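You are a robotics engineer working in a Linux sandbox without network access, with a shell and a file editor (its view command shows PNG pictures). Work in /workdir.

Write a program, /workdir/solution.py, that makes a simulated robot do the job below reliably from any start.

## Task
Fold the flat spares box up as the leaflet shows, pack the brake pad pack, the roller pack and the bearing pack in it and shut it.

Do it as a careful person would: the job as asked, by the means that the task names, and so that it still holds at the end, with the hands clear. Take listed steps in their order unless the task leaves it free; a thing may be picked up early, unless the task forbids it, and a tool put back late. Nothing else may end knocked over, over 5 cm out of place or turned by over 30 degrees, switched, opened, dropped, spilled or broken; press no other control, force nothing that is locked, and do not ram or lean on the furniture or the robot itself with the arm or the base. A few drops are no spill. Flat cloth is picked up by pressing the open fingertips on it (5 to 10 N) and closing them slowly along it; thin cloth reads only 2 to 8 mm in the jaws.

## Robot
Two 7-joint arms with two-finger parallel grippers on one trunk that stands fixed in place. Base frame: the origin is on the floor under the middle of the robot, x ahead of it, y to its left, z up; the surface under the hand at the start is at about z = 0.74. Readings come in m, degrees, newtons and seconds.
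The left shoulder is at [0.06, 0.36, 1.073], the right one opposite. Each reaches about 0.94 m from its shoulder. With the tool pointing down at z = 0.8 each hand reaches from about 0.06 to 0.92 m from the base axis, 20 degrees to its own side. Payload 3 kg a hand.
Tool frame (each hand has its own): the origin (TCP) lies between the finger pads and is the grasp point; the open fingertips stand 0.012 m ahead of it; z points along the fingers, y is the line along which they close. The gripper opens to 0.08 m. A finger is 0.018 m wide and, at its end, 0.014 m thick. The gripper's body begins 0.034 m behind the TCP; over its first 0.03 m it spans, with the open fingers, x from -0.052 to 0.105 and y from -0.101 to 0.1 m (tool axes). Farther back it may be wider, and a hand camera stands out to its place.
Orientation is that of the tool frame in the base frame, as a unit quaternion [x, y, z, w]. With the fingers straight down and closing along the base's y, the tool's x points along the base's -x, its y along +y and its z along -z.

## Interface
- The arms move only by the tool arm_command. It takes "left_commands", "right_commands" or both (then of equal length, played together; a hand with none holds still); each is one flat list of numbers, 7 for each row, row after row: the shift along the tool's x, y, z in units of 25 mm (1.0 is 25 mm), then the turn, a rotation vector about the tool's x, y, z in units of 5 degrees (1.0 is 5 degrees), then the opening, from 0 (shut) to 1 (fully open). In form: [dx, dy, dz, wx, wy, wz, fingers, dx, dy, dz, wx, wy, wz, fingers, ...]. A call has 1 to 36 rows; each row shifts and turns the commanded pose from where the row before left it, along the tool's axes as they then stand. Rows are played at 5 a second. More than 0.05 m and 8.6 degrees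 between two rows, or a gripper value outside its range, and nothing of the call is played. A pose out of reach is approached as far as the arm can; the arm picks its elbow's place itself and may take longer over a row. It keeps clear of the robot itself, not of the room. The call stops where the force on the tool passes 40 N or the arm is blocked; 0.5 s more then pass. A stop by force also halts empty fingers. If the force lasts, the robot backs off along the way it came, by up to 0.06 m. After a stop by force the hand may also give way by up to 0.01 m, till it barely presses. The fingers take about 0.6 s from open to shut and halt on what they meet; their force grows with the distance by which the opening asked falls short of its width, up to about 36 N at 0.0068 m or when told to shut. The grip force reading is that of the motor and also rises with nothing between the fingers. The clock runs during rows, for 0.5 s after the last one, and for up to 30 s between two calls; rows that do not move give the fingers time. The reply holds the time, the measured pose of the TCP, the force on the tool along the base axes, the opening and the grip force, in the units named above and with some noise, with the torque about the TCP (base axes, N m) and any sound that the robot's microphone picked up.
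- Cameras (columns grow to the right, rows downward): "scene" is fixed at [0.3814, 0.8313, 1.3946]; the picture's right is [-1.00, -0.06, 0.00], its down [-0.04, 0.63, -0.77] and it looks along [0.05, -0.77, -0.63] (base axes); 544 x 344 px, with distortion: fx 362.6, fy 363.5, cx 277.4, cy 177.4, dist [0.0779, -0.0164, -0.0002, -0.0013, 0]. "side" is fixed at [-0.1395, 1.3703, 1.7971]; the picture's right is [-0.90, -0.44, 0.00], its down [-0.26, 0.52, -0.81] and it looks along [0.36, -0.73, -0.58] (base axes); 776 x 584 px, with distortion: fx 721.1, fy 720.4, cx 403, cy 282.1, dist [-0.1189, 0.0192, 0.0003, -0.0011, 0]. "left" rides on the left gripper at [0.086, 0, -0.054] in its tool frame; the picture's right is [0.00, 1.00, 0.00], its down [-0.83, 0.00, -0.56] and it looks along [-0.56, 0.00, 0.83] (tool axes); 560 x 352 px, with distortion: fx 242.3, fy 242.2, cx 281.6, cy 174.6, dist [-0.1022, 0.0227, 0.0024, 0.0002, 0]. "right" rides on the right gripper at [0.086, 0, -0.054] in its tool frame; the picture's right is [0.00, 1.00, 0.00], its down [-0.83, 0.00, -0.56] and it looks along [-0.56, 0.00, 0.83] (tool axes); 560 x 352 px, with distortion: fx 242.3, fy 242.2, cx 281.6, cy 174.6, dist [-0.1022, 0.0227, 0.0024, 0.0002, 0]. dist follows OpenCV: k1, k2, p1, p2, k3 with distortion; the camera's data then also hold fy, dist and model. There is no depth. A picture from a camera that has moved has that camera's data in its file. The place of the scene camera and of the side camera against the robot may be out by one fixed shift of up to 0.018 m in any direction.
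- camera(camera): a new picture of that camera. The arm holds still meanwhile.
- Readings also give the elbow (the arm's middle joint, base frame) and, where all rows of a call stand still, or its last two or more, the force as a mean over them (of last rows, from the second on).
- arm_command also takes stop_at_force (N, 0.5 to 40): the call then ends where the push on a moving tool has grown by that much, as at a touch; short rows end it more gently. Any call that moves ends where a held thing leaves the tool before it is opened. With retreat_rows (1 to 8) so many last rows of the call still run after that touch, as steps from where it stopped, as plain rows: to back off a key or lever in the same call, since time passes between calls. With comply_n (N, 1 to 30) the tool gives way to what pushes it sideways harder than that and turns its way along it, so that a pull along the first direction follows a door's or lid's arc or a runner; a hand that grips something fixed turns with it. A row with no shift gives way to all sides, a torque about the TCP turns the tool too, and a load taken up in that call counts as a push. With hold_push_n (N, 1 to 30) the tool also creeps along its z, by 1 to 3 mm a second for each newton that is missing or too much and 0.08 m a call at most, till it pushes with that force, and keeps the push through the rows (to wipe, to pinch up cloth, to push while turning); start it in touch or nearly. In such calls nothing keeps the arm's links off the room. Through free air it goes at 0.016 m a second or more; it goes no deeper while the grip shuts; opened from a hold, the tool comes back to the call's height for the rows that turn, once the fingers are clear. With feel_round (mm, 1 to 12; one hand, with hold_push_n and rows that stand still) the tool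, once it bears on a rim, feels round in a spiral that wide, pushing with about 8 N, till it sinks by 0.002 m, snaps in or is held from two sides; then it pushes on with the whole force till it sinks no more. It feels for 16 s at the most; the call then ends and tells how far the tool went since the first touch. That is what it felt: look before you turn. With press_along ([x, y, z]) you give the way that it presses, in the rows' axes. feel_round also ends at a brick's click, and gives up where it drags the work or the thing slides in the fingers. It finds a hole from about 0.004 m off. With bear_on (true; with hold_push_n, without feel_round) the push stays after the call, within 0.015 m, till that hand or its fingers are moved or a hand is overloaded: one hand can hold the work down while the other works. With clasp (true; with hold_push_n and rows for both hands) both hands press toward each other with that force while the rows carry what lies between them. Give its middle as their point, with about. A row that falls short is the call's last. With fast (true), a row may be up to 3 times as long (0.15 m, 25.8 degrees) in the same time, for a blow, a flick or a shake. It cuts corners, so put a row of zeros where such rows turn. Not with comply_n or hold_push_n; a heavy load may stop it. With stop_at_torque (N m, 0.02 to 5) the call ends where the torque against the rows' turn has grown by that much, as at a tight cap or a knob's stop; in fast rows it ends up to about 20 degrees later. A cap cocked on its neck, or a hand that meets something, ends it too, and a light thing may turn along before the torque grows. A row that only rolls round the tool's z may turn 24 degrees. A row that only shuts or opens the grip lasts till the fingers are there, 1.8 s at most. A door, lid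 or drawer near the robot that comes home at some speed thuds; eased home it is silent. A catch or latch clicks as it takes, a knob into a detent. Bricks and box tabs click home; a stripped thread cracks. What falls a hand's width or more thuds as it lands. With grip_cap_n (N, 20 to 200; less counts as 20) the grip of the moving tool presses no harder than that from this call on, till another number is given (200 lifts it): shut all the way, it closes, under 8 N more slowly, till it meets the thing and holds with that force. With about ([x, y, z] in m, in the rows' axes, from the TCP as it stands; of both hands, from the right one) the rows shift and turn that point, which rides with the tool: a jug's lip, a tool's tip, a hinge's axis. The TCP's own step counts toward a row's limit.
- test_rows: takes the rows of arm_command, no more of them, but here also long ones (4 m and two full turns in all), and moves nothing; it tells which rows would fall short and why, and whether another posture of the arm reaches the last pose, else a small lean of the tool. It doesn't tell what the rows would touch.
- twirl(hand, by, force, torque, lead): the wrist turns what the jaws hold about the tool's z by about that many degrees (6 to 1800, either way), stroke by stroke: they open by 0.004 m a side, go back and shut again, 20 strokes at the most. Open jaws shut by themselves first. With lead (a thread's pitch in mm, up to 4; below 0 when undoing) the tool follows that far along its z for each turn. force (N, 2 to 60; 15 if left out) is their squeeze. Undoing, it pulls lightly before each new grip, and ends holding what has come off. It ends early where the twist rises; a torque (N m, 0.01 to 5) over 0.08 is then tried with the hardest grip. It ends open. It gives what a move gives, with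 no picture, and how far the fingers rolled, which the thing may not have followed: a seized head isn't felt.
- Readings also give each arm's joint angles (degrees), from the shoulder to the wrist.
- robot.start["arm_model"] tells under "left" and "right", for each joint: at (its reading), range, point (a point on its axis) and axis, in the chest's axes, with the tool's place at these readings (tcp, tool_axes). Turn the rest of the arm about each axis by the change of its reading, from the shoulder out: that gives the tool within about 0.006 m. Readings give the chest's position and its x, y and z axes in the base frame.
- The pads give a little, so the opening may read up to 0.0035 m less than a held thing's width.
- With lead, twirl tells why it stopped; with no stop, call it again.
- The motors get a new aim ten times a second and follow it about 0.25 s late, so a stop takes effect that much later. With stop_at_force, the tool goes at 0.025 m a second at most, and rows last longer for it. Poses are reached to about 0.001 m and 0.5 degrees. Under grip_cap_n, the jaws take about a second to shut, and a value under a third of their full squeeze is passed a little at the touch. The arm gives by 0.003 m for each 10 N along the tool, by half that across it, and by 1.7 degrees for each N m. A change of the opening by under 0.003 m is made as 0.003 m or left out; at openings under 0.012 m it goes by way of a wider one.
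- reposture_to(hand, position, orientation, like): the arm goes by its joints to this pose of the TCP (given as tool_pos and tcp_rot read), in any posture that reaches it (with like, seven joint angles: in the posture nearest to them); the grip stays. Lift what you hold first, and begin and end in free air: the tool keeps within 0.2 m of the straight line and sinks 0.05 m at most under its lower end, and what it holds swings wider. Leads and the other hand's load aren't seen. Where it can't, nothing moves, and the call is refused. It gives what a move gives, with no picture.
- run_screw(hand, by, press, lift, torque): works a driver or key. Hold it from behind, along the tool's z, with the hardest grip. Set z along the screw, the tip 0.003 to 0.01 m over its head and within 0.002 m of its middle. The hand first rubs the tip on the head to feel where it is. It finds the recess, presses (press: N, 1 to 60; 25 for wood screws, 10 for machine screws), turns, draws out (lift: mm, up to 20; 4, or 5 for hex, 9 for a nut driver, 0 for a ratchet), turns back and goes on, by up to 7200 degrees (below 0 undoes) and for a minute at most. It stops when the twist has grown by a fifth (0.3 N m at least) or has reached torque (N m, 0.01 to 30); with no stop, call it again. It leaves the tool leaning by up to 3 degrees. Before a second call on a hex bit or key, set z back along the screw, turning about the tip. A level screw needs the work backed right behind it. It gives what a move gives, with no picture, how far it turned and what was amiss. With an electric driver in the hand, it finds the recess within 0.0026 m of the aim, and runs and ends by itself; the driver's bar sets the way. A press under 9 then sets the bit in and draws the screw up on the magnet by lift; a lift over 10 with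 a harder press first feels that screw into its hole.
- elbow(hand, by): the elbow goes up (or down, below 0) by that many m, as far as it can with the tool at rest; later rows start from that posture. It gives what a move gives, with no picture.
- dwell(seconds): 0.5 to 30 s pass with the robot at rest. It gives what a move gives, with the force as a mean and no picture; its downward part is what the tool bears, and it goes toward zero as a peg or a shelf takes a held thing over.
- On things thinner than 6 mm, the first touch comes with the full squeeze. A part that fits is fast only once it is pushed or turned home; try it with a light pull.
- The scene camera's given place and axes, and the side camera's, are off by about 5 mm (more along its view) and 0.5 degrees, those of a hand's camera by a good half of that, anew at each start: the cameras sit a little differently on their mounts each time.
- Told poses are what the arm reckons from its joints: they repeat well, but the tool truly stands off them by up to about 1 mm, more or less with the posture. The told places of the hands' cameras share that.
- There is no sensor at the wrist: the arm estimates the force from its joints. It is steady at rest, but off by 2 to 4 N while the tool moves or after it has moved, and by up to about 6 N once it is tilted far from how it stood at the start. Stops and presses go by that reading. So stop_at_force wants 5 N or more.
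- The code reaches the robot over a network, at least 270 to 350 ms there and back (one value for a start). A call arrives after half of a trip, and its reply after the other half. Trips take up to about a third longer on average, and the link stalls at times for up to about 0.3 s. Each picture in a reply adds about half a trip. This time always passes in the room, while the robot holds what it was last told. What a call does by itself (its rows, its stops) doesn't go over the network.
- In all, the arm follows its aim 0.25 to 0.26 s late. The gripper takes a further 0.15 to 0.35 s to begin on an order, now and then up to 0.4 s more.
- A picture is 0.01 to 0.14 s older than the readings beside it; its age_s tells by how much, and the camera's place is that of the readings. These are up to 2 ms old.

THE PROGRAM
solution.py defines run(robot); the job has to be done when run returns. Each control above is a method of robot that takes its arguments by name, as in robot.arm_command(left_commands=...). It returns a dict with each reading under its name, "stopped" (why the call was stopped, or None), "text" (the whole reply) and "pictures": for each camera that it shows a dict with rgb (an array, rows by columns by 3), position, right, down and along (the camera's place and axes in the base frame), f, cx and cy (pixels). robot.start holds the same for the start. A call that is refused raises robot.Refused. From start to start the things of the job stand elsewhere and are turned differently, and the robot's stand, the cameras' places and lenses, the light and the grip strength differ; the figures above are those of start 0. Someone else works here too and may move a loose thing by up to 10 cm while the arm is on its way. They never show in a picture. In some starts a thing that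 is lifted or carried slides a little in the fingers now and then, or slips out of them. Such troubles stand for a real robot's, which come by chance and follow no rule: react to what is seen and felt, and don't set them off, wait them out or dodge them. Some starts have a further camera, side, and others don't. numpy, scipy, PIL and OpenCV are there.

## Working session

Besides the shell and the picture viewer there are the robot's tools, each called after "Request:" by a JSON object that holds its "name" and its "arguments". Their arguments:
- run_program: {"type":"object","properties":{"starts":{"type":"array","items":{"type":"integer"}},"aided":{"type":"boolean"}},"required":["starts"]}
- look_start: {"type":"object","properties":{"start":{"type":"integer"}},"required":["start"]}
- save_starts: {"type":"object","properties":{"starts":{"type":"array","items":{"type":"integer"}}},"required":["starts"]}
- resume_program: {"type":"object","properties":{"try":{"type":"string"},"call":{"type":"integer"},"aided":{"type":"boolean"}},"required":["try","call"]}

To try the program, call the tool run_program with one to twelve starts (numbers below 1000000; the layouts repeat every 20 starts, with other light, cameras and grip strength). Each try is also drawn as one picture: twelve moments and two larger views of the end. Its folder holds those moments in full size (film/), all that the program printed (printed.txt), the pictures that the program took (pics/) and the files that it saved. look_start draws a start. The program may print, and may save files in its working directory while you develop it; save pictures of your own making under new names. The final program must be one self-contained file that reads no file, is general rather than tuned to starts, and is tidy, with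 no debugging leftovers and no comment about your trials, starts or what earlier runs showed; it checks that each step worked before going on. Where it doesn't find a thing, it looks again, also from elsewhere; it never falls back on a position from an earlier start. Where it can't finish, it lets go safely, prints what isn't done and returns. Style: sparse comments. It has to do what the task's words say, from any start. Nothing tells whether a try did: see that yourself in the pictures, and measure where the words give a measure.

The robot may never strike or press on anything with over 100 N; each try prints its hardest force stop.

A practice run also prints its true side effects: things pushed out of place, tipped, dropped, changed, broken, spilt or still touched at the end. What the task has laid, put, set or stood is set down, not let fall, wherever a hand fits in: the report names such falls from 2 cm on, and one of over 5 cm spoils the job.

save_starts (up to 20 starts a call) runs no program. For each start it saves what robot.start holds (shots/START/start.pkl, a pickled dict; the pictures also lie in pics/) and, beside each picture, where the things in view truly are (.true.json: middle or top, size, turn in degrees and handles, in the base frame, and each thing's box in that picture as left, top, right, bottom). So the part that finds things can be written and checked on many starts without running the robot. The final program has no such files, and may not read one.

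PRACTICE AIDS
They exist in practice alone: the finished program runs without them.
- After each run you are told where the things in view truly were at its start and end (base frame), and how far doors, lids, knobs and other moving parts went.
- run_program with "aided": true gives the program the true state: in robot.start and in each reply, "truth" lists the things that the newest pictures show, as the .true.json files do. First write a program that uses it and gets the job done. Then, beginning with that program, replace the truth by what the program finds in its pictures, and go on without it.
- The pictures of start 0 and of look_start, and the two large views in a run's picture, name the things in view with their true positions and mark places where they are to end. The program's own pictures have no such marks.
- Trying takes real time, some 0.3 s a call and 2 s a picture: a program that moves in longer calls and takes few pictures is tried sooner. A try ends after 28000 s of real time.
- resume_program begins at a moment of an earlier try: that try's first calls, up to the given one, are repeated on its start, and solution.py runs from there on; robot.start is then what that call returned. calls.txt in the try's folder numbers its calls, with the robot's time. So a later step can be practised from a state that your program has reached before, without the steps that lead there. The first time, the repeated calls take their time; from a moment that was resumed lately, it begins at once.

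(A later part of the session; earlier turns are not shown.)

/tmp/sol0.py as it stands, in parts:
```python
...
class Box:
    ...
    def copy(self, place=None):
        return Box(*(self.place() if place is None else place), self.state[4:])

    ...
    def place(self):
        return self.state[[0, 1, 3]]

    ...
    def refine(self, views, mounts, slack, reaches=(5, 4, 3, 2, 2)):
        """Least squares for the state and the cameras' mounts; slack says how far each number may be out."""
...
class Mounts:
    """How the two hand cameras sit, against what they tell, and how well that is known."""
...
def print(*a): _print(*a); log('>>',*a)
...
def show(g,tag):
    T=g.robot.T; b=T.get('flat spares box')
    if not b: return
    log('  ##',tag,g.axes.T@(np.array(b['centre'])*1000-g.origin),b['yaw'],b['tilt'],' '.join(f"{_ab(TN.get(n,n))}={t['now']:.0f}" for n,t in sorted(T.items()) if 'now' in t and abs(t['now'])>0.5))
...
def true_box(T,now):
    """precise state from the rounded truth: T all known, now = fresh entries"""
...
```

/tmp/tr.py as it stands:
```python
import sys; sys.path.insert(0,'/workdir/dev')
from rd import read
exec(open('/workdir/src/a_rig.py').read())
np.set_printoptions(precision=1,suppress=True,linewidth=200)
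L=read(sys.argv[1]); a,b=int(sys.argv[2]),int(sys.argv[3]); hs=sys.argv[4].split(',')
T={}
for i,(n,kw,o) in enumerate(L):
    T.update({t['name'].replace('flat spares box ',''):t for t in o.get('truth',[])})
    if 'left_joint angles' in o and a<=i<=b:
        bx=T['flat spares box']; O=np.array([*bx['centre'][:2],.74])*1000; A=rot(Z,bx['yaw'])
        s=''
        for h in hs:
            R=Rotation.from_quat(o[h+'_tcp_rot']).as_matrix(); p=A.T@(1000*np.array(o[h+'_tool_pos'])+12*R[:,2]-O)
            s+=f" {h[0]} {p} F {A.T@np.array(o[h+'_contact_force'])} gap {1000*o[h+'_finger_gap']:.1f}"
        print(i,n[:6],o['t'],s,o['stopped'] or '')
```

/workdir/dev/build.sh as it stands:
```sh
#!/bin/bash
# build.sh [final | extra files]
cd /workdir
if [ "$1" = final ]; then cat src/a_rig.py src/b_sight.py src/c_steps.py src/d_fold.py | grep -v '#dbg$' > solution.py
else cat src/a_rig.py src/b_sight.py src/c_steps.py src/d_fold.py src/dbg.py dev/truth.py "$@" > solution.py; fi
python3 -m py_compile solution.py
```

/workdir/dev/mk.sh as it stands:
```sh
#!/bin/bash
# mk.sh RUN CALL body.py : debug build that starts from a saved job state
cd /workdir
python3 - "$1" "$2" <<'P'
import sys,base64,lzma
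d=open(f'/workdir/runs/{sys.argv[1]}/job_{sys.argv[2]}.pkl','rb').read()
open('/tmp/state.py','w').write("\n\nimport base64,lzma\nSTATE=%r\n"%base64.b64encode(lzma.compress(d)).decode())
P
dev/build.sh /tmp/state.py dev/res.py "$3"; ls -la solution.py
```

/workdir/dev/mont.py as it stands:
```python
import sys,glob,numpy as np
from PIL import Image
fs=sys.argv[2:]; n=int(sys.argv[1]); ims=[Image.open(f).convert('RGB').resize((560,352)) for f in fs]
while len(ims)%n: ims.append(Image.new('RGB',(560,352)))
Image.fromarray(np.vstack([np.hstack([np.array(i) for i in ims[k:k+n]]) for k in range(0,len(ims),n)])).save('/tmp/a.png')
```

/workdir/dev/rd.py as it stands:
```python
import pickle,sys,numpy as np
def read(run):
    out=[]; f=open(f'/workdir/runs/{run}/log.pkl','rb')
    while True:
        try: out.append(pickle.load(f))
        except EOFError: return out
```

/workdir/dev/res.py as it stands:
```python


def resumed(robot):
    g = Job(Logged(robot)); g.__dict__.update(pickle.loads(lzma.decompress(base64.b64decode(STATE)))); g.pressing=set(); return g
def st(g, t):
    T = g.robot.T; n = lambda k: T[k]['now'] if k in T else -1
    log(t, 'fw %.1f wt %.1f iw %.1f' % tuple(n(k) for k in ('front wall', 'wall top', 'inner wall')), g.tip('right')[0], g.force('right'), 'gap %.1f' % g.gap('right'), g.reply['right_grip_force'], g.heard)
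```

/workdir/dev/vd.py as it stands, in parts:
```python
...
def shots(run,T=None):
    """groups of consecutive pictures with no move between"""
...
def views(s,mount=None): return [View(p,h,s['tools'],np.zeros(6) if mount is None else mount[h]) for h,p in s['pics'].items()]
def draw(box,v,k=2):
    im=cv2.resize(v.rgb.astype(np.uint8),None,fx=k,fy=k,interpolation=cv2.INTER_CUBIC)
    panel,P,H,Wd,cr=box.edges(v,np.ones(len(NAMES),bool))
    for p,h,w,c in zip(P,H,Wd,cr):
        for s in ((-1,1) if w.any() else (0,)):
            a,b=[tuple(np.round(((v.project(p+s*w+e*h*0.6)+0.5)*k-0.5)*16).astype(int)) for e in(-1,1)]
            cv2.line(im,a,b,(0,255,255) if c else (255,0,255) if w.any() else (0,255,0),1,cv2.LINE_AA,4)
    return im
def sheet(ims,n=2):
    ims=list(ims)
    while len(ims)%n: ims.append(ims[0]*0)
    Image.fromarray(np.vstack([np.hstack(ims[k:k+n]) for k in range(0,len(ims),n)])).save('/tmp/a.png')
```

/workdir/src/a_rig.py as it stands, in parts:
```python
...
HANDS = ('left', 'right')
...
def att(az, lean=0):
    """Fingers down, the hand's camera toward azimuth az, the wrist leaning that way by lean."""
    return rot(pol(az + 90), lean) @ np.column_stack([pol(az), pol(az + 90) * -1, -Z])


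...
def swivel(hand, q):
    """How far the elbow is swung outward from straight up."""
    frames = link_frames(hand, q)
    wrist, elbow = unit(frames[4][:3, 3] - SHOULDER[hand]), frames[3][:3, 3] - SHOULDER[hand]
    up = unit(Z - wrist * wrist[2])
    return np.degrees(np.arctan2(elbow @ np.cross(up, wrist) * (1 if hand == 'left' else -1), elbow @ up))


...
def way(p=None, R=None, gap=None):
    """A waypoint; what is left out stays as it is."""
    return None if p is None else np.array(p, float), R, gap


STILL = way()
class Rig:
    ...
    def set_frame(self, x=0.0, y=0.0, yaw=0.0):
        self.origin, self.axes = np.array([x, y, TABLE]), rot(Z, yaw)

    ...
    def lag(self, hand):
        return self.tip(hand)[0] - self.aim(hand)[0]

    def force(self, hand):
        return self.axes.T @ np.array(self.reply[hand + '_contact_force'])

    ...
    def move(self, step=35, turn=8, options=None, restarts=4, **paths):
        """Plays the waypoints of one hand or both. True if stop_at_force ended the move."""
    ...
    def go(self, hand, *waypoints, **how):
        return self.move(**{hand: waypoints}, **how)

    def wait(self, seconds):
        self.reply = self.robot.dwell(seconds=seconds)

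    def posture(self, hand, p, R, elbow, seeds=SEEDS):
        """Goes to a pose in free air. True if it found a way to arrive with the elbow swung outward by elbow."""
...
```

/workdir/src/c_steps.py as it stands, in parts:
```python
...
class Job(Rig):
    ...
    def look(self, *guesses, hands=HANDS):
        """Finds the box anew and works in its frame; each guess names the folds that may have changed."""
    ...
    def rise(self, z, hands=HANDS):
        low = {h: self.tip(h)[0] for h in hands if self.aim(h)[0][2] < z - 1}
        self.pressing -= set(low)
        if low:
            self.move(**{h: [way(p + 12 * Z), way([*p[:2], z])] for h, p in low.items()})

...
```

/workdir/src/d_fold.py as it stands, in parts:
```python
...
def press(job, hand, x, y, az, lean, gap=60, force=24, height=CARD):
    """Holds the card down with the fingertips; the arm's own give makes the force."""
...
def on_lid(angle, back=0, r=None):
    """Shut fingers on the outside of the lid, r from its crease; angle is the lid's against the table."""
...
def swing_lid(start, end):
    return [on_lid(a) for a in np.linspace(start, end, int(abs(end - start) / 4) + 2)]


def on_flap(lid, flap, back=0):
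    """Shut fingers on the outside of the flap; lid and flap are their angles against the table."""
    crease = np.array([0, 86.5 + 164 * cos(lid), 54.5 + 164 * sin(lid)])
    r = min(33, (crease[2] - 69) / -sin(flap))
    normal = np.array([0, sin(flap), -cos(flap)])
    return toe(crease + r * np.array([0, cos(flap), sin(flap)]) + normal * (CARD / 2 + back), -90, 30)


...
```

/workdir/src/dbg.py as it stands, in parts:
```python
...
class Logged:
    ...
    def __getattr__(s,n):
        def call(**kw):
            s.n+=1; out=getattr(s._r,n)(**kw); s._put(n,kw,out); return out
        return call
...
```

View /tmp/a.png

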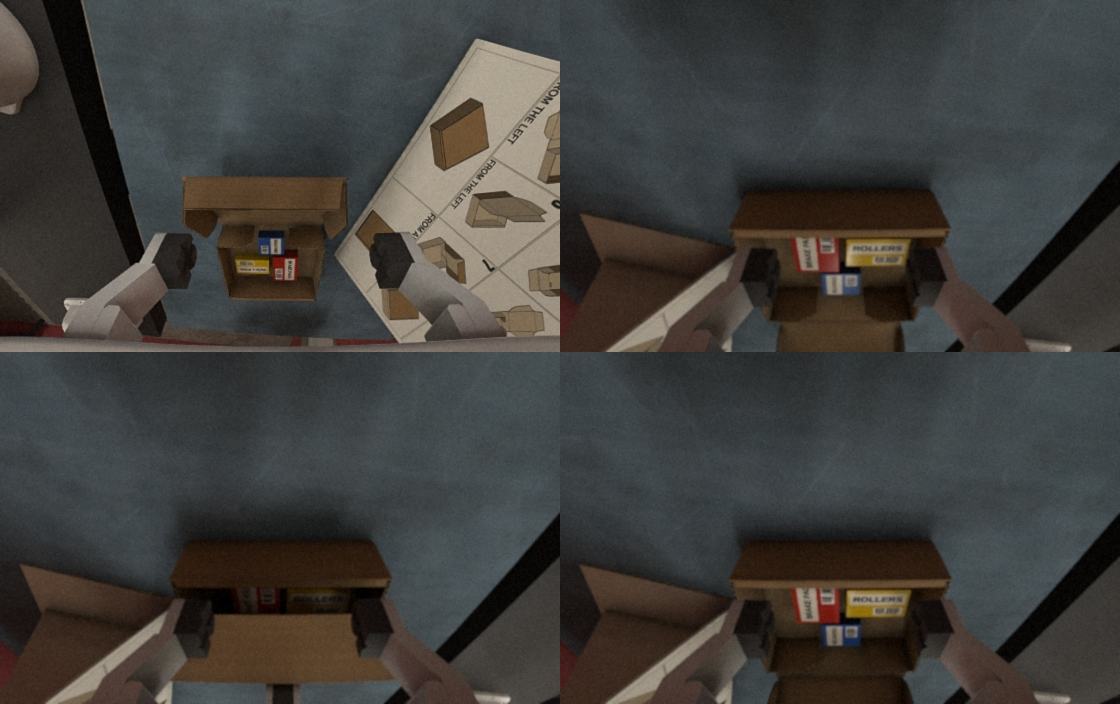

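```bash
cd /workdir; cat > /tmp/v1.py <<'E'
import sys; sys.path.insert(0,'/workdir/dev')
exec(open('/workdir/dev/vd.py').read())
def log(*a): pass
S=shots('074_start0')
ims=[]
for s in S[-5:-2]:
    B=true_box(s['T'],s['now']); print(s['i'],B.state)
    for v in views(s):
        if v.hand=='right': ims.append(draw(B,v,2)[250:,200:1000])
    C=B.copy(); C.refine(views(s),Mounts(),np.r_[3,3,.3,1,np.full(15,1.)]); print(C.in_sight,C.matched)
sheet(ims,1)
E
python3 /tmp/v1.py
```

```text
417 [482.   10.    0.    7.7   0.   89.5  89.5  92.6  87.4  89.6  89.6  89.5  85.9  93.3  32.4  -1.2  88.6  90.4  63.2]
[ 0. 11. 11. 22. 22.  0.  0.  8.  0. 16.  0.  0.  9.  9. 15.] [ 0.  5. 11. 11. 19.  0.  0.  8.  0.  9.  0.  0.  9.  7. 14.]
431 [482.4   9.1   0.    7.7   0.   89.5  89.5  92.6  90.1  89.6  89.6  89.5  85.8  93.4  90.5  64.8  88.6  90.4  63.1]
[0. 0. 0. 0. 0. 0. 0. 8. 0. 0. 0. 0. 0. 0. 5.] [0. 0. 0. 0. 0. 0. 0. 8. 0. 0. 0. 0. 0. 0. 5.]
435 [479.9  25.1   0.    9.5   8.1  89.5  89.5  92.6  90.1  89.6  89.6  89.5  85.8  93.4  82.4  31.9  88.6  90.4  62.8]
[0. 2. 0. 6. 7. 0. 0. 1. 0. 0. 8. 0. 0. 0. 0.] [0. 0. 0. 1. 4. 0. 0. 0. 0. 0. 8. 0. 0. 0. 0.]
```

View /tmp/a.png

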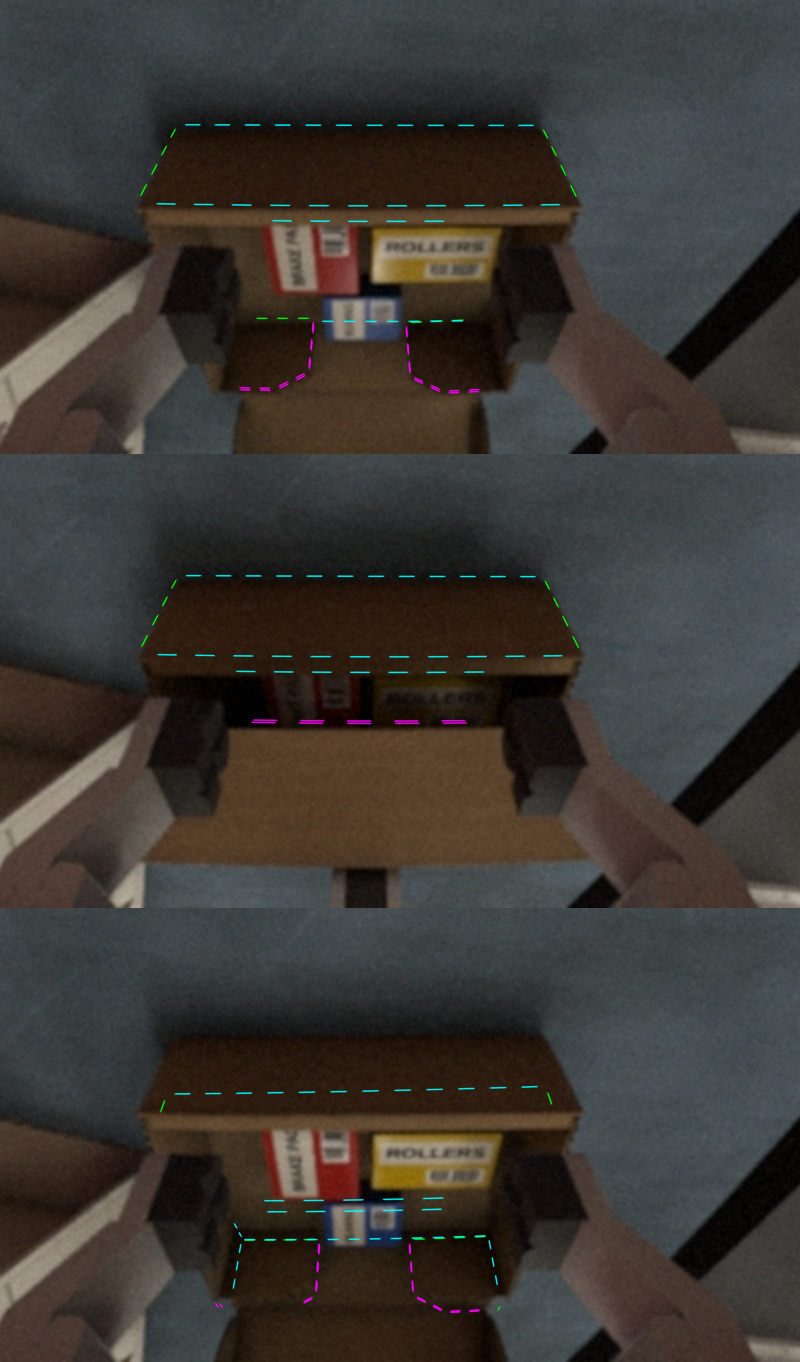

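```bash
cd /workdir; cat > /tmp/b1.py <<'E'
def run(robot):
    g=job=resumed(robot)
    VR=[way([0,-150,130],att(-90),0),way([0,-170,150],att(-90,20),0),way([0,-170,150],att(-90,20),80),way([0,-170,210],att(-90,12),80)]
    VL=[way([20,300,260],att(90,20),80),way([20,330,300],att(90,10),80)]
    def shots(tag,left):
        for k,v in enumerate(VR):
            if left: job.move(right=[v,STILL,STILL],left=[VL[k%2]])
            else: job.go('right',v,STILL,STILL)
            job.views(HANDS if left else ['right']); show(job,f'{tag} {k} c{job.robot.n}'); log([round(swivel(h,job.reply[h+'_joint angles'])) for h in HANDS])
    def lid(): return job.box['back wall'] + job.box['lid']
    viewpoint=VR[2]
    opened, lowered = {'lid': 0, 'back wall': (15, 92)}, {'back wall': 88, 'lid': (0, 96)}
    job.set_frame(*job.box.place())
    job.rise(130, ['right'])
    shots('open',True)
    job.look(opened, lowered)
    start = lid()
    p, R, _ = on_lid(start - 4, r=190)
    job.posture('left', p + 60 * Z, R, 60)
    press(job, 'right', 0, -83.4, -90, 8, height=55.5)
    job.wait(4)
    job.go('left', way(p, R, 0))
    job.go('left', on_lid(start - 4), *swing_lid(start, max(start, 112)), step=10)
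    job.rise(75, ['right'])
    job.go('right', viewpoint)
    job.go('left', *swing_lid(max(start, 112), 156), step=10)
    shots('156',False)
    job.go('left', *swing_lid(156,115), way([0,250,260],att(90,20),80), step=10)
    shots('lowered',True)
    start=122
    p, R, _ = on_lid(start, 30)
    job.posture('left', p + 60 * Z, R, 60)
    job.go('left', way(p, R, 0))
    job.go('left', on_lid(start - 4), *swing_lid(start, 156), step=10)
    job.go('right',viewpoint)
    flap = 156 + job.box['flap']
    job.go('right', on_flap(156, flap, 25), on_flap(156, flap, 5), *[on_flap(156, a) for a in np.linspace(flap, 266, 10)])
    job.views(['right']); show(job, '266')
    angles = np.linspace(156, 169, 6)
    job.move(left=[on_lid(a) for a in angles], right=[on_flap(a, min(272, a + 110)) for a in angles])
    job.views(['right']); show(job, '169')
    job.go('right', on_flap(169, 272, 15), viewpoint)
    job.views(['right']); show(job, '169b')
    job.go('left', *swing_lid(169, 182), step=3)
    job.views(['right']); show(job, '182'); log(job.lag('left'), job.force('left'))
    job.wait(8)
    job.go('left', *swing_lid(182, 165), way([0, 150, 200], att(90), 80))
    job.wait(5)
    shots('shut',True)
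E
dev/mk.sh 074_start0 420 /tmp/b1.py
```

```text
-rw-r--r-- 1 agent agent 158497 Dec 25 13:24 solution.py
```

Request:
{"name": "resume_program", "arguments": {"try": "074_start0", "call": 420, "aided": true}}

```text
start 0: the program crashed; ended at 933 s after 16 calls; force stops 2, the hardest at 45 N; side effects: none; picture: runs/075_start0/film.png
truly, at the start (base frame, m): flat spares box middle [0.424, 0.101, 0.741], turned 28.0 degrees; brake pad pack middle [0.5, -0.187, 0.75], turned 162.0 degrees; flat spares box inside top [0.424, 0.102, 0.743], turned 28.0 degrees; roller pack middle [0.398, -0.166, 0.75], turned -122.0 degrees; bearing pack middle [0.308, -0.127, 0.749], turned -135.0 degrees; flat spares box right side middle [0.528, 0.157, 0.741], turned to 0.0 degrees (shut 90.0, open 0.0); flat spares box right front ear middle [0.582, 0.057, 0.741], turned to -0.0 degrees (shut 90.0, open 0.0); flat spares box front wall middle [0.478, 0.001, 0.741], turned to -0.0 degrees (shut 90.0, open 0.0); leaflet middle [0.738, 0.221, 0.873], turned -100.0 degrees; flat spares box right back ear middle [0.475, 0.256, 0.741], turned to 0.0 degrees (shut 90.0, open 0.0); flat spares box wall top middle [0.492, -0.025, 0.741], turned to -0.0 degrees (shut 90.0, open 0.0); flat spares box back wall middle [0.371, 0.2, 0.741], turned to -0.0 degrees (shut 90.0, open 0.0); flat spares box inner wall middle [0.506, -0.051, 0.741], turned to -0.0 degrees (shut 90.0, open 0.0); flat spares box left side middle [0.32, 0.045, 0.741], turned to 0.0 degrees (shut 90.0, open 0.0); flat spares box left front ear middle [0.374, -0.054, 0.741], turned to -0.0 degrees (shut 90.0, open 0.0); flat spares box left back ear middle [0.267, 0.144, 0.741], turned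 to 0.0 degrees (shut 90.0, open 0.0)
truly, at the end (base frame, m): flat spares box middle [0.476, -0.022, 0.741], turned 6.0 degrees; brake pad pack middle [0.506, -0.042, 0.753], turned -84.0 degrees; flat spares box inside top [0.476, -0.021, 0.743], turned 6.0 degrees; roller pack middle [0.438, -0.043, 0.753], turned -174.0 degrees; bearing pack middle [0.471, 0.026, 0.752], turned -84.0 degrees; flat spares box lid flap middle [0.447, 0.242, 0.88], turned to 63.7 degrees (shut 90.0, open 0.0); flat spares box front wall middle [0.486, -0.109, 0.768], turned to 89.5 degrees (shut 90.0, open 0.0); flat spares box inner wall middle [0.485, -0.102, 0.769], turned to 91.7 degrees (shut 90.0, open 0.0); flat spares box wall top middle [0.485, -0.105, 0.795], turned to 87.5 degrees (shut 90.0, open 0.0); flat spares box right front ear middle [0.547, -0.098, 0.768], turned to 89.6 degrees (shut 90.0, open 0.0); flat spares box left front ear middle [0.423, -0.112, 0.768], turned to 89.6 degrees (shut 90.0, open 0.0); flat spares box lid middle [0.454, 0.176, 0.815], turned to -0.8 degrees (shut 90.0, open 0.0); flat spares box right lid wing middle [0.542, 0.178, 0.834], turned to 88.9 degrees (shut 90.0, open 0.0); flat spares box left lid wing middle [0.369, 0.159, 0.834], turned to 90.4 degrees (shut 90.0, open 0.0); flat spares box right side middle [0.567, -0.012, 0.768], turned to 89.7 degrees (shut 90.0, open 0.0); flat spares box left side middle [0.385, -0.032, 0.768], turned to 89.7 degrees (shut 90.0, open 0.0)
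truly, parts that move: flat spares box right side turns from 90 (shut) to 0 (open) degrees: 0 at the start, 0 to 156.3 on the way, 89.7 at the end; flat spares box right front ear turns from 90 (shut) to 0 (open) degrees: -0 at the start, -63.5 to 140.4 on the way, 89.6 at the end; flat spares box front wall turns from 90 (shut) to 0 (open) degrees: -0 at the start, -0.1 to 91.2 on the way, 89.5 at the end; flat spares box right back ear turns from 90 (shut) to 0 (open) degrees: 0 at the start, -61.6 to 159.3 on the way, 92.6 at the end; flat spares box wall top turns from 90 (shut) to 0 (open) degrees: -0 at the start, -1.3 to 94.6 on the way, 87.5 at the end; flat spares box back wall turns from 90 (shut) to 0 (open) degrees: -0 at the start, -1.4 to 86.4 on the way, 33.3 at the end; flat spares box inner wall turns from 90 (shut) to 0 (open) degrees: -0 at the start, -0.9 to 120.4 on the way, 91.7 at the end; flat spares box left side turns from 90 (shut) to 0 (open) degrees: 0 at the start, 0 to 157.6 on the way, 89.7 at the end
Traceback (most recent call last):
  File "solution.py", line 1559, in run
    press(job, 'right', 0, -83.4, -90, 8, height=55.5)
    ~~~~~^^^^^^^^^^^^^^^^^^^^^^^^^^^^^^^^^^^^^^^^^^^^^
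  File "solution.py", line 1037, in press
    job.go(hand, way([x, y, z + 70], att(az, lean), gap), way([x, y, z + 10]))
    ~~~~~~^^^^^^^^^^^^^^^^^^^^^^^^^^^^^^^^^^^^^^^^^^^^^^^^^^^^^^^^^^^^^^^^^^^^
  File "solution.py", line 208, in go
    return self.move(**{hand: waypoints}, **how)
           ~~~~~~~~~^^^^^^^^^^^^^^^^^^^^^^^^^^^^
  File "solution.py", line 202, in move
    raise Trouble(why)
<run_path>.Trouble: stopped in row 5 (right hand): the force on the tool passed its limit at 40 N (the readings are from after the stop); the commanded pose is now the measured one
```

```bash
cd /workdir; cat runs/075_start0/trace.txt | cut -c1-200; python3 /tmp/tr.py 075_start0 0 20 left,right | cut -c1-220; P=runs/075_start0/pics; ls $P/*.png; python3 dev/mont.py 2 $(ls $P/*.png | grep -v "000_\|scene\|side" | head -6)
```

```text
  ## open 0 c3 [-10.1 -31.4   1. ] 6.0 0 bw=33 fw=90 iw=92 nbe=87 nfe=90 nw=90 ns=90 lid=-1 f=64 fbe=93 ffe=90 fw=89 fs=90 wt=88
[81, 51]
  ## open 1 c6 [-10.1 -31.4   1. ] 6.0 0 bw=33 fw=90 iw=92 nbe=87 nfe=90 nw=90 ns=90 lid=-1 f=64 fbe=93 ffe=90 fw=89 fs=90 wt=88
[76, 63]
  ## open 2 c9 [-10.1 -31.4   1. ] 6.0 0 bw=33 fw=90 iw=92 nbe=87 nfe=90 nw=90 ns=90 lid=-1 f=64 fbe=93 ffe=90 fw=89 fs=90 wt=88
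[81, 63]
  ## open 3 c12 [-10.1 -31.4   1. ] 6.0 0 bw=33 fw=90 iw=92 nbe=87 nfe=90 nw=90 ns=90 lid=-1 f=64 fbe=93 ffe=90 fw=89 fs=90 wt=88
[76, 59]
UNSURE [475.7  -1.9  -0.2   7.5  -0.1  91.7  94.9  93.5  86.7  85.2  83.9  89.3  90.4  93.3  62.6  -0.   91.8  90.7  60.9] 51.0 96.0 [0.8 1.4 0.3 0.2]
find_box 0.034760304 4.46957346933934 [480 -28   0]
LOOK c14 t923 [476.3 -20.7   5.9] 68/91 err [ 0.1  1.5 -0.4] ffe 90-6 nfe 90-7 bw 33-1 lid -1+1
0 start 911.6  l [  0.8 338.3 165.3] F [ 1.8  1.1 -3.7] gap 79.9 r [ 10.7 -49.8  65.4] F [-1.   2.3 -0.6] gap 60.5 
1 arm_co 914.1  l [ 56.8 342.3 219.6] F [ 1.1  1.4 -0.4] gap 79.9 r [  16.4 -246.7   38.1] F [-0.5  2.3 -1. ] gap 0.0 
4 arm_co 918.0  l [ 64.5 390.8 228.1] F [0.5 1.5 0.1] gap 79.9 r [  17.  -269.    54.8] F [-0.6  1.1 -0.8] gap 0.0 
7 arm_co 920.6  l [ 57.2 341.7 220.1] F [-0.2  2.7 -0.4] gap 79.9 r [  16.9 -268.9   54.9] F [-1.5  0.7 -1. ] gap 79.7 
10 arm_co 923.4  l [ 64.9 390.9 227.8] F [-1.3  1.4 -1.3] gap 79.9 r [  16.3 -277.3  114.3] F [-2.1  0.1 -1.4] gap 79.7 
15 repost 930.9  l [  0.9 306.8 167.8] F [0.2 2.  1. ] gap 79.9 r [  16.4 -277.2  114.3] F [-1.1  0.8 -2.1] gap 79.7 
16 arm_co 932.9  l [  1.2 306.5 167.8] F [-0.6  4.2 -0.4] gap 79.9 r [   3.  -204.9    3.3] F [-4.1  0.1  2.9] gap 59.0 stopped in row 5 (right hand): the force on the tool passed its limit at 40 N (the readings are from
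runs/075_start0/pics/477_left.png
runs/075_start0/pics/478_right.png
runs/075_start0/pics/480_left.png
runs/075_start0/pics/481_right.png
runs/075_start0/pics/483_left.png
runs/075_start0/pics/484_right.png
runs/075_start0/pics/486_left.png
runs/075_start0/pics/487_right.png
runs/075_start0/pics/488_left.png
runs/075_start0/pics/489_right.png
```

View /tmp/a.png

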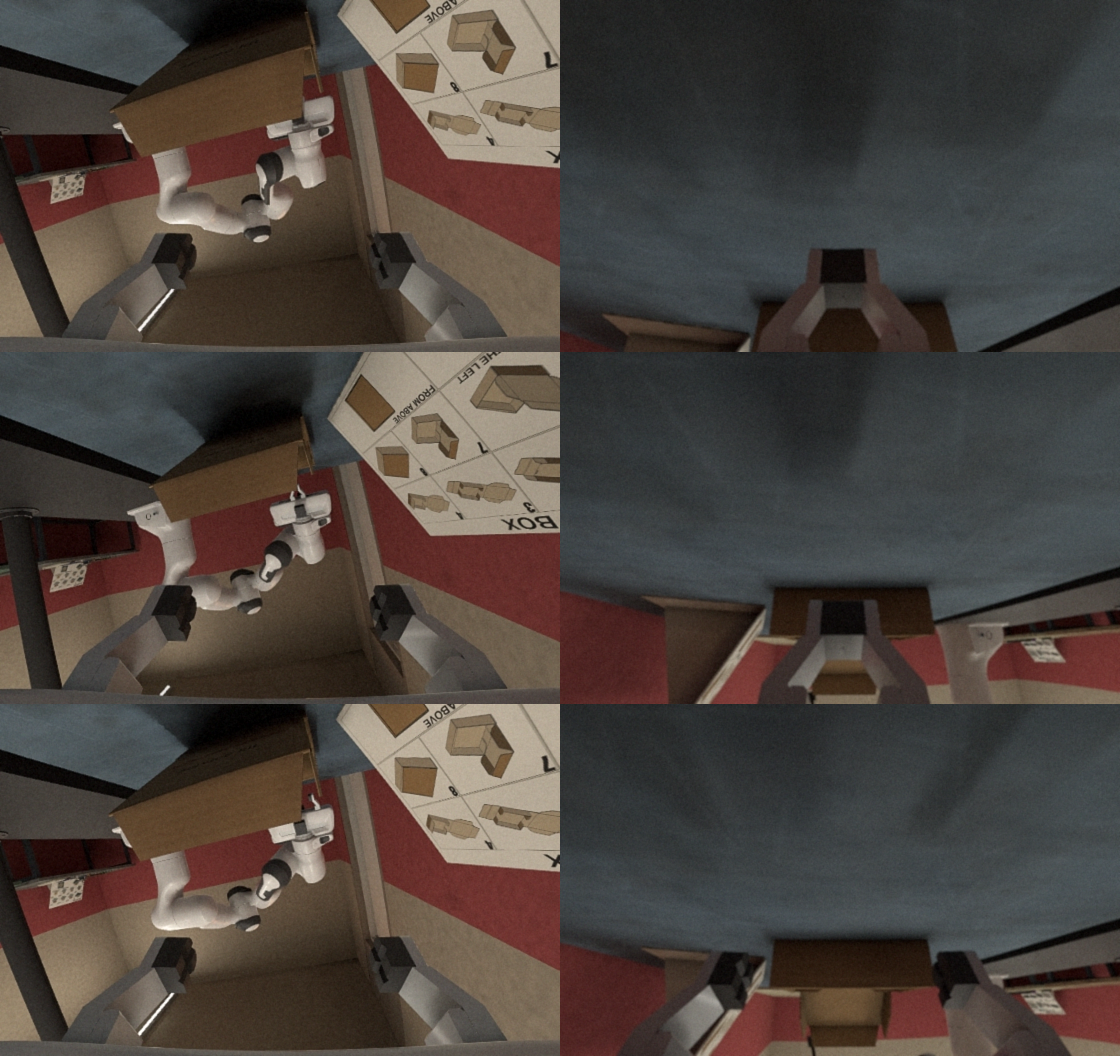

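```bash
cd /workdir; sed -n '408,426p' runs/074_start0/calls.txt | cut -c1-150; head -5 runs/074_start0/calls.txt | cut -c1-200; python3 - <<'E'
import sys; sys.path.insert(0,'/workdir/dev')
from rd import read
L=read('074_start0')
print(len(L))
for i in range(405,424): print(i,L[i][0],L[i][2].get('t'))
E
grep -c REFUSED runs/074_start0/trace.txt; grep -c REFUSED runs/074_start2/trace.txt
```

```text
408 880.4 s arm_command
409 882.5 s arm_command
410 884.4 s arm_command
411 889.4 s arm_command
412 892.7 s arm_command
413 895.2 s arm_command
414 897.9 s arm_command
415 898.3 s camera
416 901.2 s arm_command
417 901.6 s camera
418 902.1 s camera
419 907.0 s reposture_to
420 908.9 s arm_command
421 911.4 s arm_command
422 912.8 s arm_command
423 914.1 s arm_command
424 919.1 s dwell
425 921.0 s arm_command
426 929.0 s arm_command
1 1.8 s arm_command
2 5.4 s reposture_to
3 7.0 s reposture_to
4 8.6 s reposture_to
5 11.8 s reposture_to
446
405 arm_command 876.8
406 camera None
407 arm_command 878.6
408 arm_command 880.4
409 arm_command 882.5
410 arm_command 884.4
411 arm_command 889.4
412 arm_command 892.7
413 arm_command 895.2
414 arm_command 897.9
415 camera None
416 arm_command 901.2
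417 camera None
418 camera None
419 reposture_to 907.0
420 arm_command 908.9
421 arm_command 911.4
422 arm_command 912.8
423 arm_command 914.1
5
0
```

```bash
cd /workdir; sed -i 's/s.n+=1; out=getattr(s._r,n)(\*\*kw); s._put/out=getattr(s._r,n)(**kw); s.n+=1; s._put/' src/dbg.py; grep -n "==\|REFUSED\|>>" runs/074_start0/trace.txt | cut -c1-150; dev/mk.sh 074_start0 420 /tmp/b1.py
```

```text
1:== find the box and the packs c0 t0 -1 -0
4:== move the brake pad pack out of the way c12 t22 73 36
11:== move the roller pack out of the way c28 t56 81 35
18:== move the bearing pack out of the way c43 t82 81 43
25:== slide the blank within reach of both hands c58 t110 81 34
30:== fold up the far side wall c74 t144 53 37
39:== fold up the near side wall c102 t203 52 25
45:>> Not done yet: fold up the near side wall.
54:== fold in the back ears c152 t306 57 40
60:== fold in the front ears c173 t365 18 36
61:POSTURE REFUSED left [  0. 165. 125.] 45.58045606309955
67:== fold up the front wall c193 t420 23 28
68:POSTURE REFUSED left [ -0. 165. 125.] 45.391089324315786
79:== lock the inner wall c230 t500 23 28
81:POSTURE REFUSED left [ -0. 165. 125.] 45.34595943208653
91:== fold up the back wall c260 t564 24 28
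96:== fold up the near wing c275 t601 60 27
105:== fold up the far wing c304 t663 65 33
114:POSTURE REFUSED left [0, 335, 130] 58
115:== fold up the flap c337 t733 36 44
116:POSTURE REFUSED left [ -0.  357.5 120.9] 56.44175689496501
125:== stand the tray on its base c367 t792 -7 46
129:== pack the brake pad pack c378 t815 -20 44
136:== pack the roller pack c392 t842 -20 47
143:== pack the bearing pack c406 t869 -20 31
150:== shut the lid c420 t898 -20 51
157:>> Not done yet: shut the lid (the box is not seen where it should be).
161:>> Not done yet: shut the lid (the box is not seen where it should be).
165:>> Not done yet: shut the lid (the box is not seen where it should be).
169:>> Not done yet: shut the lid (the box is not seen where it should be).
170:>> Stopped; not done: shut the lid, and the steps after it.
-rw-r--r-- 1 agent agent 158497 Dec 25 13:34 solution.py
```

Request:
{"name": "resume_program", "arguments": {"try": "074_start0", "call": 415, "aided": true}}

```text
start 0: the program crashed; ended at 991 s after 51 calls; force stops 2, the hardest at 45 N; side effects: spares box lid is still touched; spares box flap is still touched; picture: runs/076_start0/film.png
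truly, at the start (base frame, m): flat spares box middle [0.424, 0.101, 0.741], turned 28.0 degrees; brake pad pack middle [0.5, -0.187, 0.75], turned 162.0 degrees; flat spares box inside top [0.424, 0.102, 0.743], turned 28.0 degrees; roller pack middle [0.398, -0.166, 0.75], turned -122.0 degrees; bearing pack middle [0.308, -0.127, 0.749], turned -135.0 degrees; flat spares box right side middle [0.528, 0.157, 0.741], turned to 0.0 degrees (shut 90.0, open 0.0); flat spares box right front ear middle [0.582, 0.057, 0.741], turned to -0.0 degrees (shut 90.0, open 0.0); flat spares box front wall middle [0.478, 0.001, 0.741], turned to -0.0 degrees (shut 90.0, open 0.0); leaflet middle [0.738, 0.221, 0.873], turned -100.0 degrees; flat spares box right back ear middle [0.475, 0.256, 0.741], turned to 0.0 degrees (shut 90.0, open 0.0); flat spares box wall top middle [0.492, -0.025, 0.741], turned to -0.0 degrees (shut 90.0, open 0.0); flat spares box back wall middle [0.371, 0.2, 0.741], turned to -0.0 degrees (shut 90.0, open 0.0); flat spares box inner wall middle [0.506, -0.051, 0.741], turned to -0.0 degrees (shut 90.0, open 0.0); flat spares box left side middle [0.32, 0.045, 0.741], turned to 0.0 degrees (shut 90.0, open 0.0); flat spares box left front ear middle [0.374, -0.054, 0.741], turned to -0.0 degrees (shut 90.0, open 0.0); flat spares box left back ear middle [0.267, 0.144, 0.741], turned to 0.0 degrees (shut 90.0, open 0.0)
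truly, at the end (base frame, m): flat spares box middle [0.483, -0.007, 0.741], turned 8.0 degrees; brake pad pack middle [0.513, -0.026, 0.753], turned -83.0 degrees; flat spares box inside top [0.483, -0.005, 0.743], turned 8.0 degrees; roller pack middle [0.446, -0.029, 0.753], turned -173.0 degrees; bearing pack middle [0.477, 0.041, 0.752], turned -82.0 degrees; flat spares box lid flap middle [0.474, 0.063, 0.921], turned to 54.3 degrees (shut 90.0, open 0.0); flat spares box wall top middle [0.494, -0.09, 0.795], turned to 87.4 degrees (shut 90.0, open 0.0); flat spares box lid middle [0.468, 0.106, 0.835], turned to 89.3 degrees (shut 90.0, open 0.0); flat spares box right lid wing middle [0.557, 0.097, 0.833], turned to 88.8 degrees (shut 90.0, open 0.0); flat spares box left lid wing middle [0.385, 0.074, 0.833], turned to 90.4 degrees (shut 90.0, open 0.0); flat spares box inner wall middle [0.494, -0.086, 0.769], turned to 91.8 degrees (shut 90.0, open 0.0); flat spares box front wall middle [0.495, -0.093, 0.768], turned to 89.5 degrees (shut 90.0, open 0.0); flat spares box right side middle [0.574, 0.005, 0.768], turned to 89.6 degrees (shut 90.0, open 0.0); flat spares box left side middle [0.392, -0.019, 0.768], turned to 89.7 degrees (shut 90.0, open 0.0); flat spares box right back ear middle [0.534, 0.081, 0.768], turned to 94.7 degrees (shut 90.0, open 0.0); flat spares box left back ear middle [0.41, 0.065, 0.768], turned to 93.5 degrees (shut 90.0, open 0.0)
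truly, parts that move: flat spares box right side turns from 90 (shut) to 0 (open) degrees: 0 at the start, 0 to 156.3 on the way, 89.6 at the end; flat spares box right front ear turns from 90 (shut) to 0 (open) degrees: -0 at the start, -63.5 to 140.4 on the way, 89.6 at the end; flat spares box front wall turns from 90 (shut) to 0 (open) degrees: -0 at the start, -0.1 to 91.2 on the way, 89.5 at the end; flat spares box right back ear turns from 90 (shut) to 0 (open) degrees: 0 at the start, -61.6 to 159.3 on the way, 94.7 at the end; flat spares box wall top turns from 90 (shut) to 0 (open) degrees: -0 at the start, -1.3 to 94.6 on the way, 87.4 at the end; flat spares box back wall turns from 90 (shut) to 0 (open) degrees: -0 at the start, -1.4 to 90.5 on the way, 44.3 at the end; flat spares box inner wall turns from 90 (shut) to 0 (open) degrees: -0 at the start, -0.9 to 120.4 on the way, 91.8 at the end; flat spares box left side turns from 90 (shut) to 0 (open) degrees: 0 at the start, 0 to 157.6 on the way, 89.7 at the end
Traceback (most recent call last):
  File "solution.py", line 1573, in run
    job.go('left', on_lid(start - 4), *swing_lid(start, 156), step=10)
    ~~~~~~^^^^^^^^^^^^^^^^^^^^^^^^^^^^^^^^^^^^^^^^^^^^^^^^^^^^^^^^^^^^
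  File "solution.py", line 208, in go
    return self.move(**{hand: waypoints}, **how)
           ~~~~~~~~~^^^^^^^^^^^^^^^^^^^^^^^^^^^^
  File "solution.py", line 202, in move
    raise Trouble(why)
<run_path>.Trouble: stopped in row 13 (left hand): the force on the tool passed its limit at 42 N (the readings are from after the stop); the commanded pose is now the measured one
```

```bash
cd /workdir; cat runs/076_start0/trace.txt | cut -c1-200; python3 /tmp/tr.py 076_start0 13 60 left | cut -c1-160; P=runs/076_start0/pics; ls $P/*.png | xargs -n1 basename | tr '\n' ' '; python3 dev/mont.py 3 $(ls $P/*.png | grep -v "000_\|scene\|side" | sed -n '1,4p;6p;8p;11,14p;15,16p')
```

```text
  ## open 0 c3 [ 0.1 -0.5  1. ] 8.0 0 bw=33 fw=90 iw=92 nbe=87 nfe=90 nw=90 ns=90 lid=-1 f=63 fbe=93 ffe=90 fw=89 fs=90 wt=88
[-8, 49]
  ## open 1 c6 [ 0.1 -0.5  1. ] 8.0 0 bw=33 fw=90 iw=92 nbe=87 nfe=90 nw=90 ns=90 lid=-1 f=63 fbe=93 ffe=90 fw=89 fs=90 wt=88
[-11, 61]
  ## open 2 c9 [ 0.1 -0.5  1. ] 8.0 0 bw=33 fw=90 iw=92 nbe=87 nfe=90 nw=90 ns=90 lid=-1 f=63 fbe=93 ffe=90 fw=89 fs=90 wt=88
[-8, 61]
  ## open 3 c12 [ 0.1 -0.5  1. ] 8.0 0 bw=33 fw=90 iw=92 nbe=87 nfe=90 nw=90 ns=90 lid=-1 f=63 fbe=93 ffe=90 fw=89 fs=90 wt=88
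[-11, 57]
LOOK c14 t913 [481.6  10.7   7.8] 156/211 err [0.1 0.7 0. ] ffe 90-6 nfe 90-8 bw 33-1 lid -1+1
  press right [-0.6  2.3  9.2] [-6.8 -2.2 23.2] -0.2
  ## 156 0 c29 [-0.1 -3.8  1. ] 7.0 0 bw=90 fw=90 iw=92 nbe=90 nfe=90 nw=90 ns=90 lid=65 f=63 fbe=93 ffe=90 fw=89 fs=90 wt=87
[27, 46]
  ## 156 1 c31 [-0.1 -3.8  1. ] 7.0 0 bw=90 fw=90 iw=92 nbe=90 nfe=90 nw=90 ns=90 lid=65 f=63 fbe=93 ffe=90 fw=89 fs=90 wt=87
[27, 59]
  ## 156 2 c33 [-0.1 -3.8  1. ] 7.0 0 bw=90 fw=90 iw=92 nbe=90 nfe=90 nw=90 ns=90 lid=65 f=63 fbe=93 ffe=90 fw=89 fs=90 wt=87
[27, 59]
  ## 156 3 c35 [-0.1 -3.8  1. ] 7.0 0 bw=90 fw=90 iw=92 nbe=90 nfe=90 nw=90 ns=90 lid=65 f=63 fbe=93 ffe=90 fw=89 fs=90 wt=87
[27, 55]
  ## lowered 0 c39 [-0.1 -3.8  1. ] 8.0 0 bw=90 fw=90 iw=92 nbe=90 nfe=90 nw=90 ns=90 lid=36 f=63 fbe=93 ffe=90 fw=89 fs=90 wt=87
[47, 46]
  ## lowered 1 c42 [-0.1 -3.8  1. ] 8.0 0 bw=90 fw=90 iw=92 nbe=89 nfe=90 nw=90 ns=90 lid=36 f=63 fbe=93 ffe=90 fw=89 fs=90 wt=87
[46, 58]
  ## lowered 2 c45 [-0.1 -3.8  1. ] 8.0 0 bw=90 fw=90 iw=92 nbe=89 nfe=90 nw=90 ns=90 lid=36 f=63 fbe=93 ffe=90 fw=89 fs=90 wt=87
[47, 58]
  ## lowered 3 c48 [-0.1 -3.8  1. ] 8.0 0 bw=90 fw=90 iw=92 nbe=89 nfe=90 nw=90 ns=90 lid=36 f=63 fbe=93 ffe=90 fw=89 fs=90 wt=87
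[45, 54]
15 repost 920.1  l [ -4.  309.7 166.3] F [ 0.   0.9 -1.2] gap 79.9 
16 arm_co 922.2  l [ -4.  309.4 166.4] F [-0.6  3.1 -0.5] gap 79.9 
17 arm_co 924.7  l [ -4.1 309.3 166.5] F [-0.7  2.8 -0.5] gap 79.9 
18 arm_co 926.2  l [ -4.4 308.4 166.5] F [-0.7  2.9 -0.6] gap 79.9 
19 arm_co 927.5  l [ -4.4 308.4 166.5] F [-0.7  2.8 -0.5] gap 79.9 
20 arm_co 928.7  l [ -4.4 308.3 166.6] F [-0.7  2.8 -0.5] gap 79.9 
21 dwell 933.6  l [ -4.4 308.3 166.6] F [-0.7  2.7 -0.5] gap 79.9 
22 arm_co 935.4  l [ -4.1 308.8 106.4] F [-0.2  3.2 -0.4] gap 0.0 
23 arm_co 943.5  l [ -1.7 108.8 189.5] F [0.7 2.4 1.1] gap 0.0 
24 arm_co 946.1  l [ -1.   47.6 172. ] F [ 0.3  3.3 -0.1] gap 0.0 
25 arm_co 947.4  l [ -0.7  47.8 172.1] F [-0.2  3.   1.3] gap 0.0 
26 arm_co 949.1  l [ -0.6  48.7 172. ] F [-0.   3.  -0.5] gap 0.0 
27 arm_co 952.6  l [  1.3 -22.2 106.6] F [-1.4  2.6  0.4] gap 0.0 
28 arm_co 954.5  l [  1.3 -21.9 106.6] F [-1.3  2.9  0.6] gap 0.0 
30 arm_co 957.0  l [  1.1 -22.5 106.8] F [0.6 2.  0.5] gap 0.0 
32 arm_co 959.8  l [  1.2 -22.4 106.8] F [0.4 1.7 0.4] gap 0.0 
34 arm_co 962.1  l [  1.3 -22.5 106.9] F [-0.2  0.   0.9] gap 0.0 
36 arm_co 970.6  l [  0.8 253.2 260.1] F [-0.9  2.3 -1.2] gap 79.9 
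37 arm_co 972.5  l [ 21.1 303.6 260. ] F [-1.2  2.7 -1.7] gap 79.9 
40 arm_co 975.6  l [ 21.1 333.3 300.4] F [-2.1  1.4  0.2] gap 79.9 
43 arm_co 978.7  l [ 20.6 303.2 260.5] F [ 0.7  1.8 -1. ] gap 79.9 
46 arm_co 981.6  l [ 20.9 333.1 300.3] F [-1.  -1.1 -1.7] gap 79.9 
49 repost 985.3  l [  0.4  53.5 238.8] F [ 0.4  2.5 -0.1] gap 79.9 
50 arm_co 987.1  l [  0.6  54.  178.1] F [-0.5  1.1 -0.2] gap 0.0 
51 arm_co 990.8  l [  1.5  -1.9 121.2] F [1.3 0.  6.6] gap 10.1 stopped in row 13 (left hand): the force on the tool passed its limit at 42 N (the readings are 
470_right.png 472_left.png 473_right.png 475_left.png 476_right.png 478_left.png 479_right.png 481_left.png 482_right.png 483_left.png 484_right.png 500_right.png 502_right.png 504_right.png 506_right.png 509_left.png 510_right.png 513_left.png 514_right.png 516_left.png 517_right.png 519_left.png 520_right.png 
```

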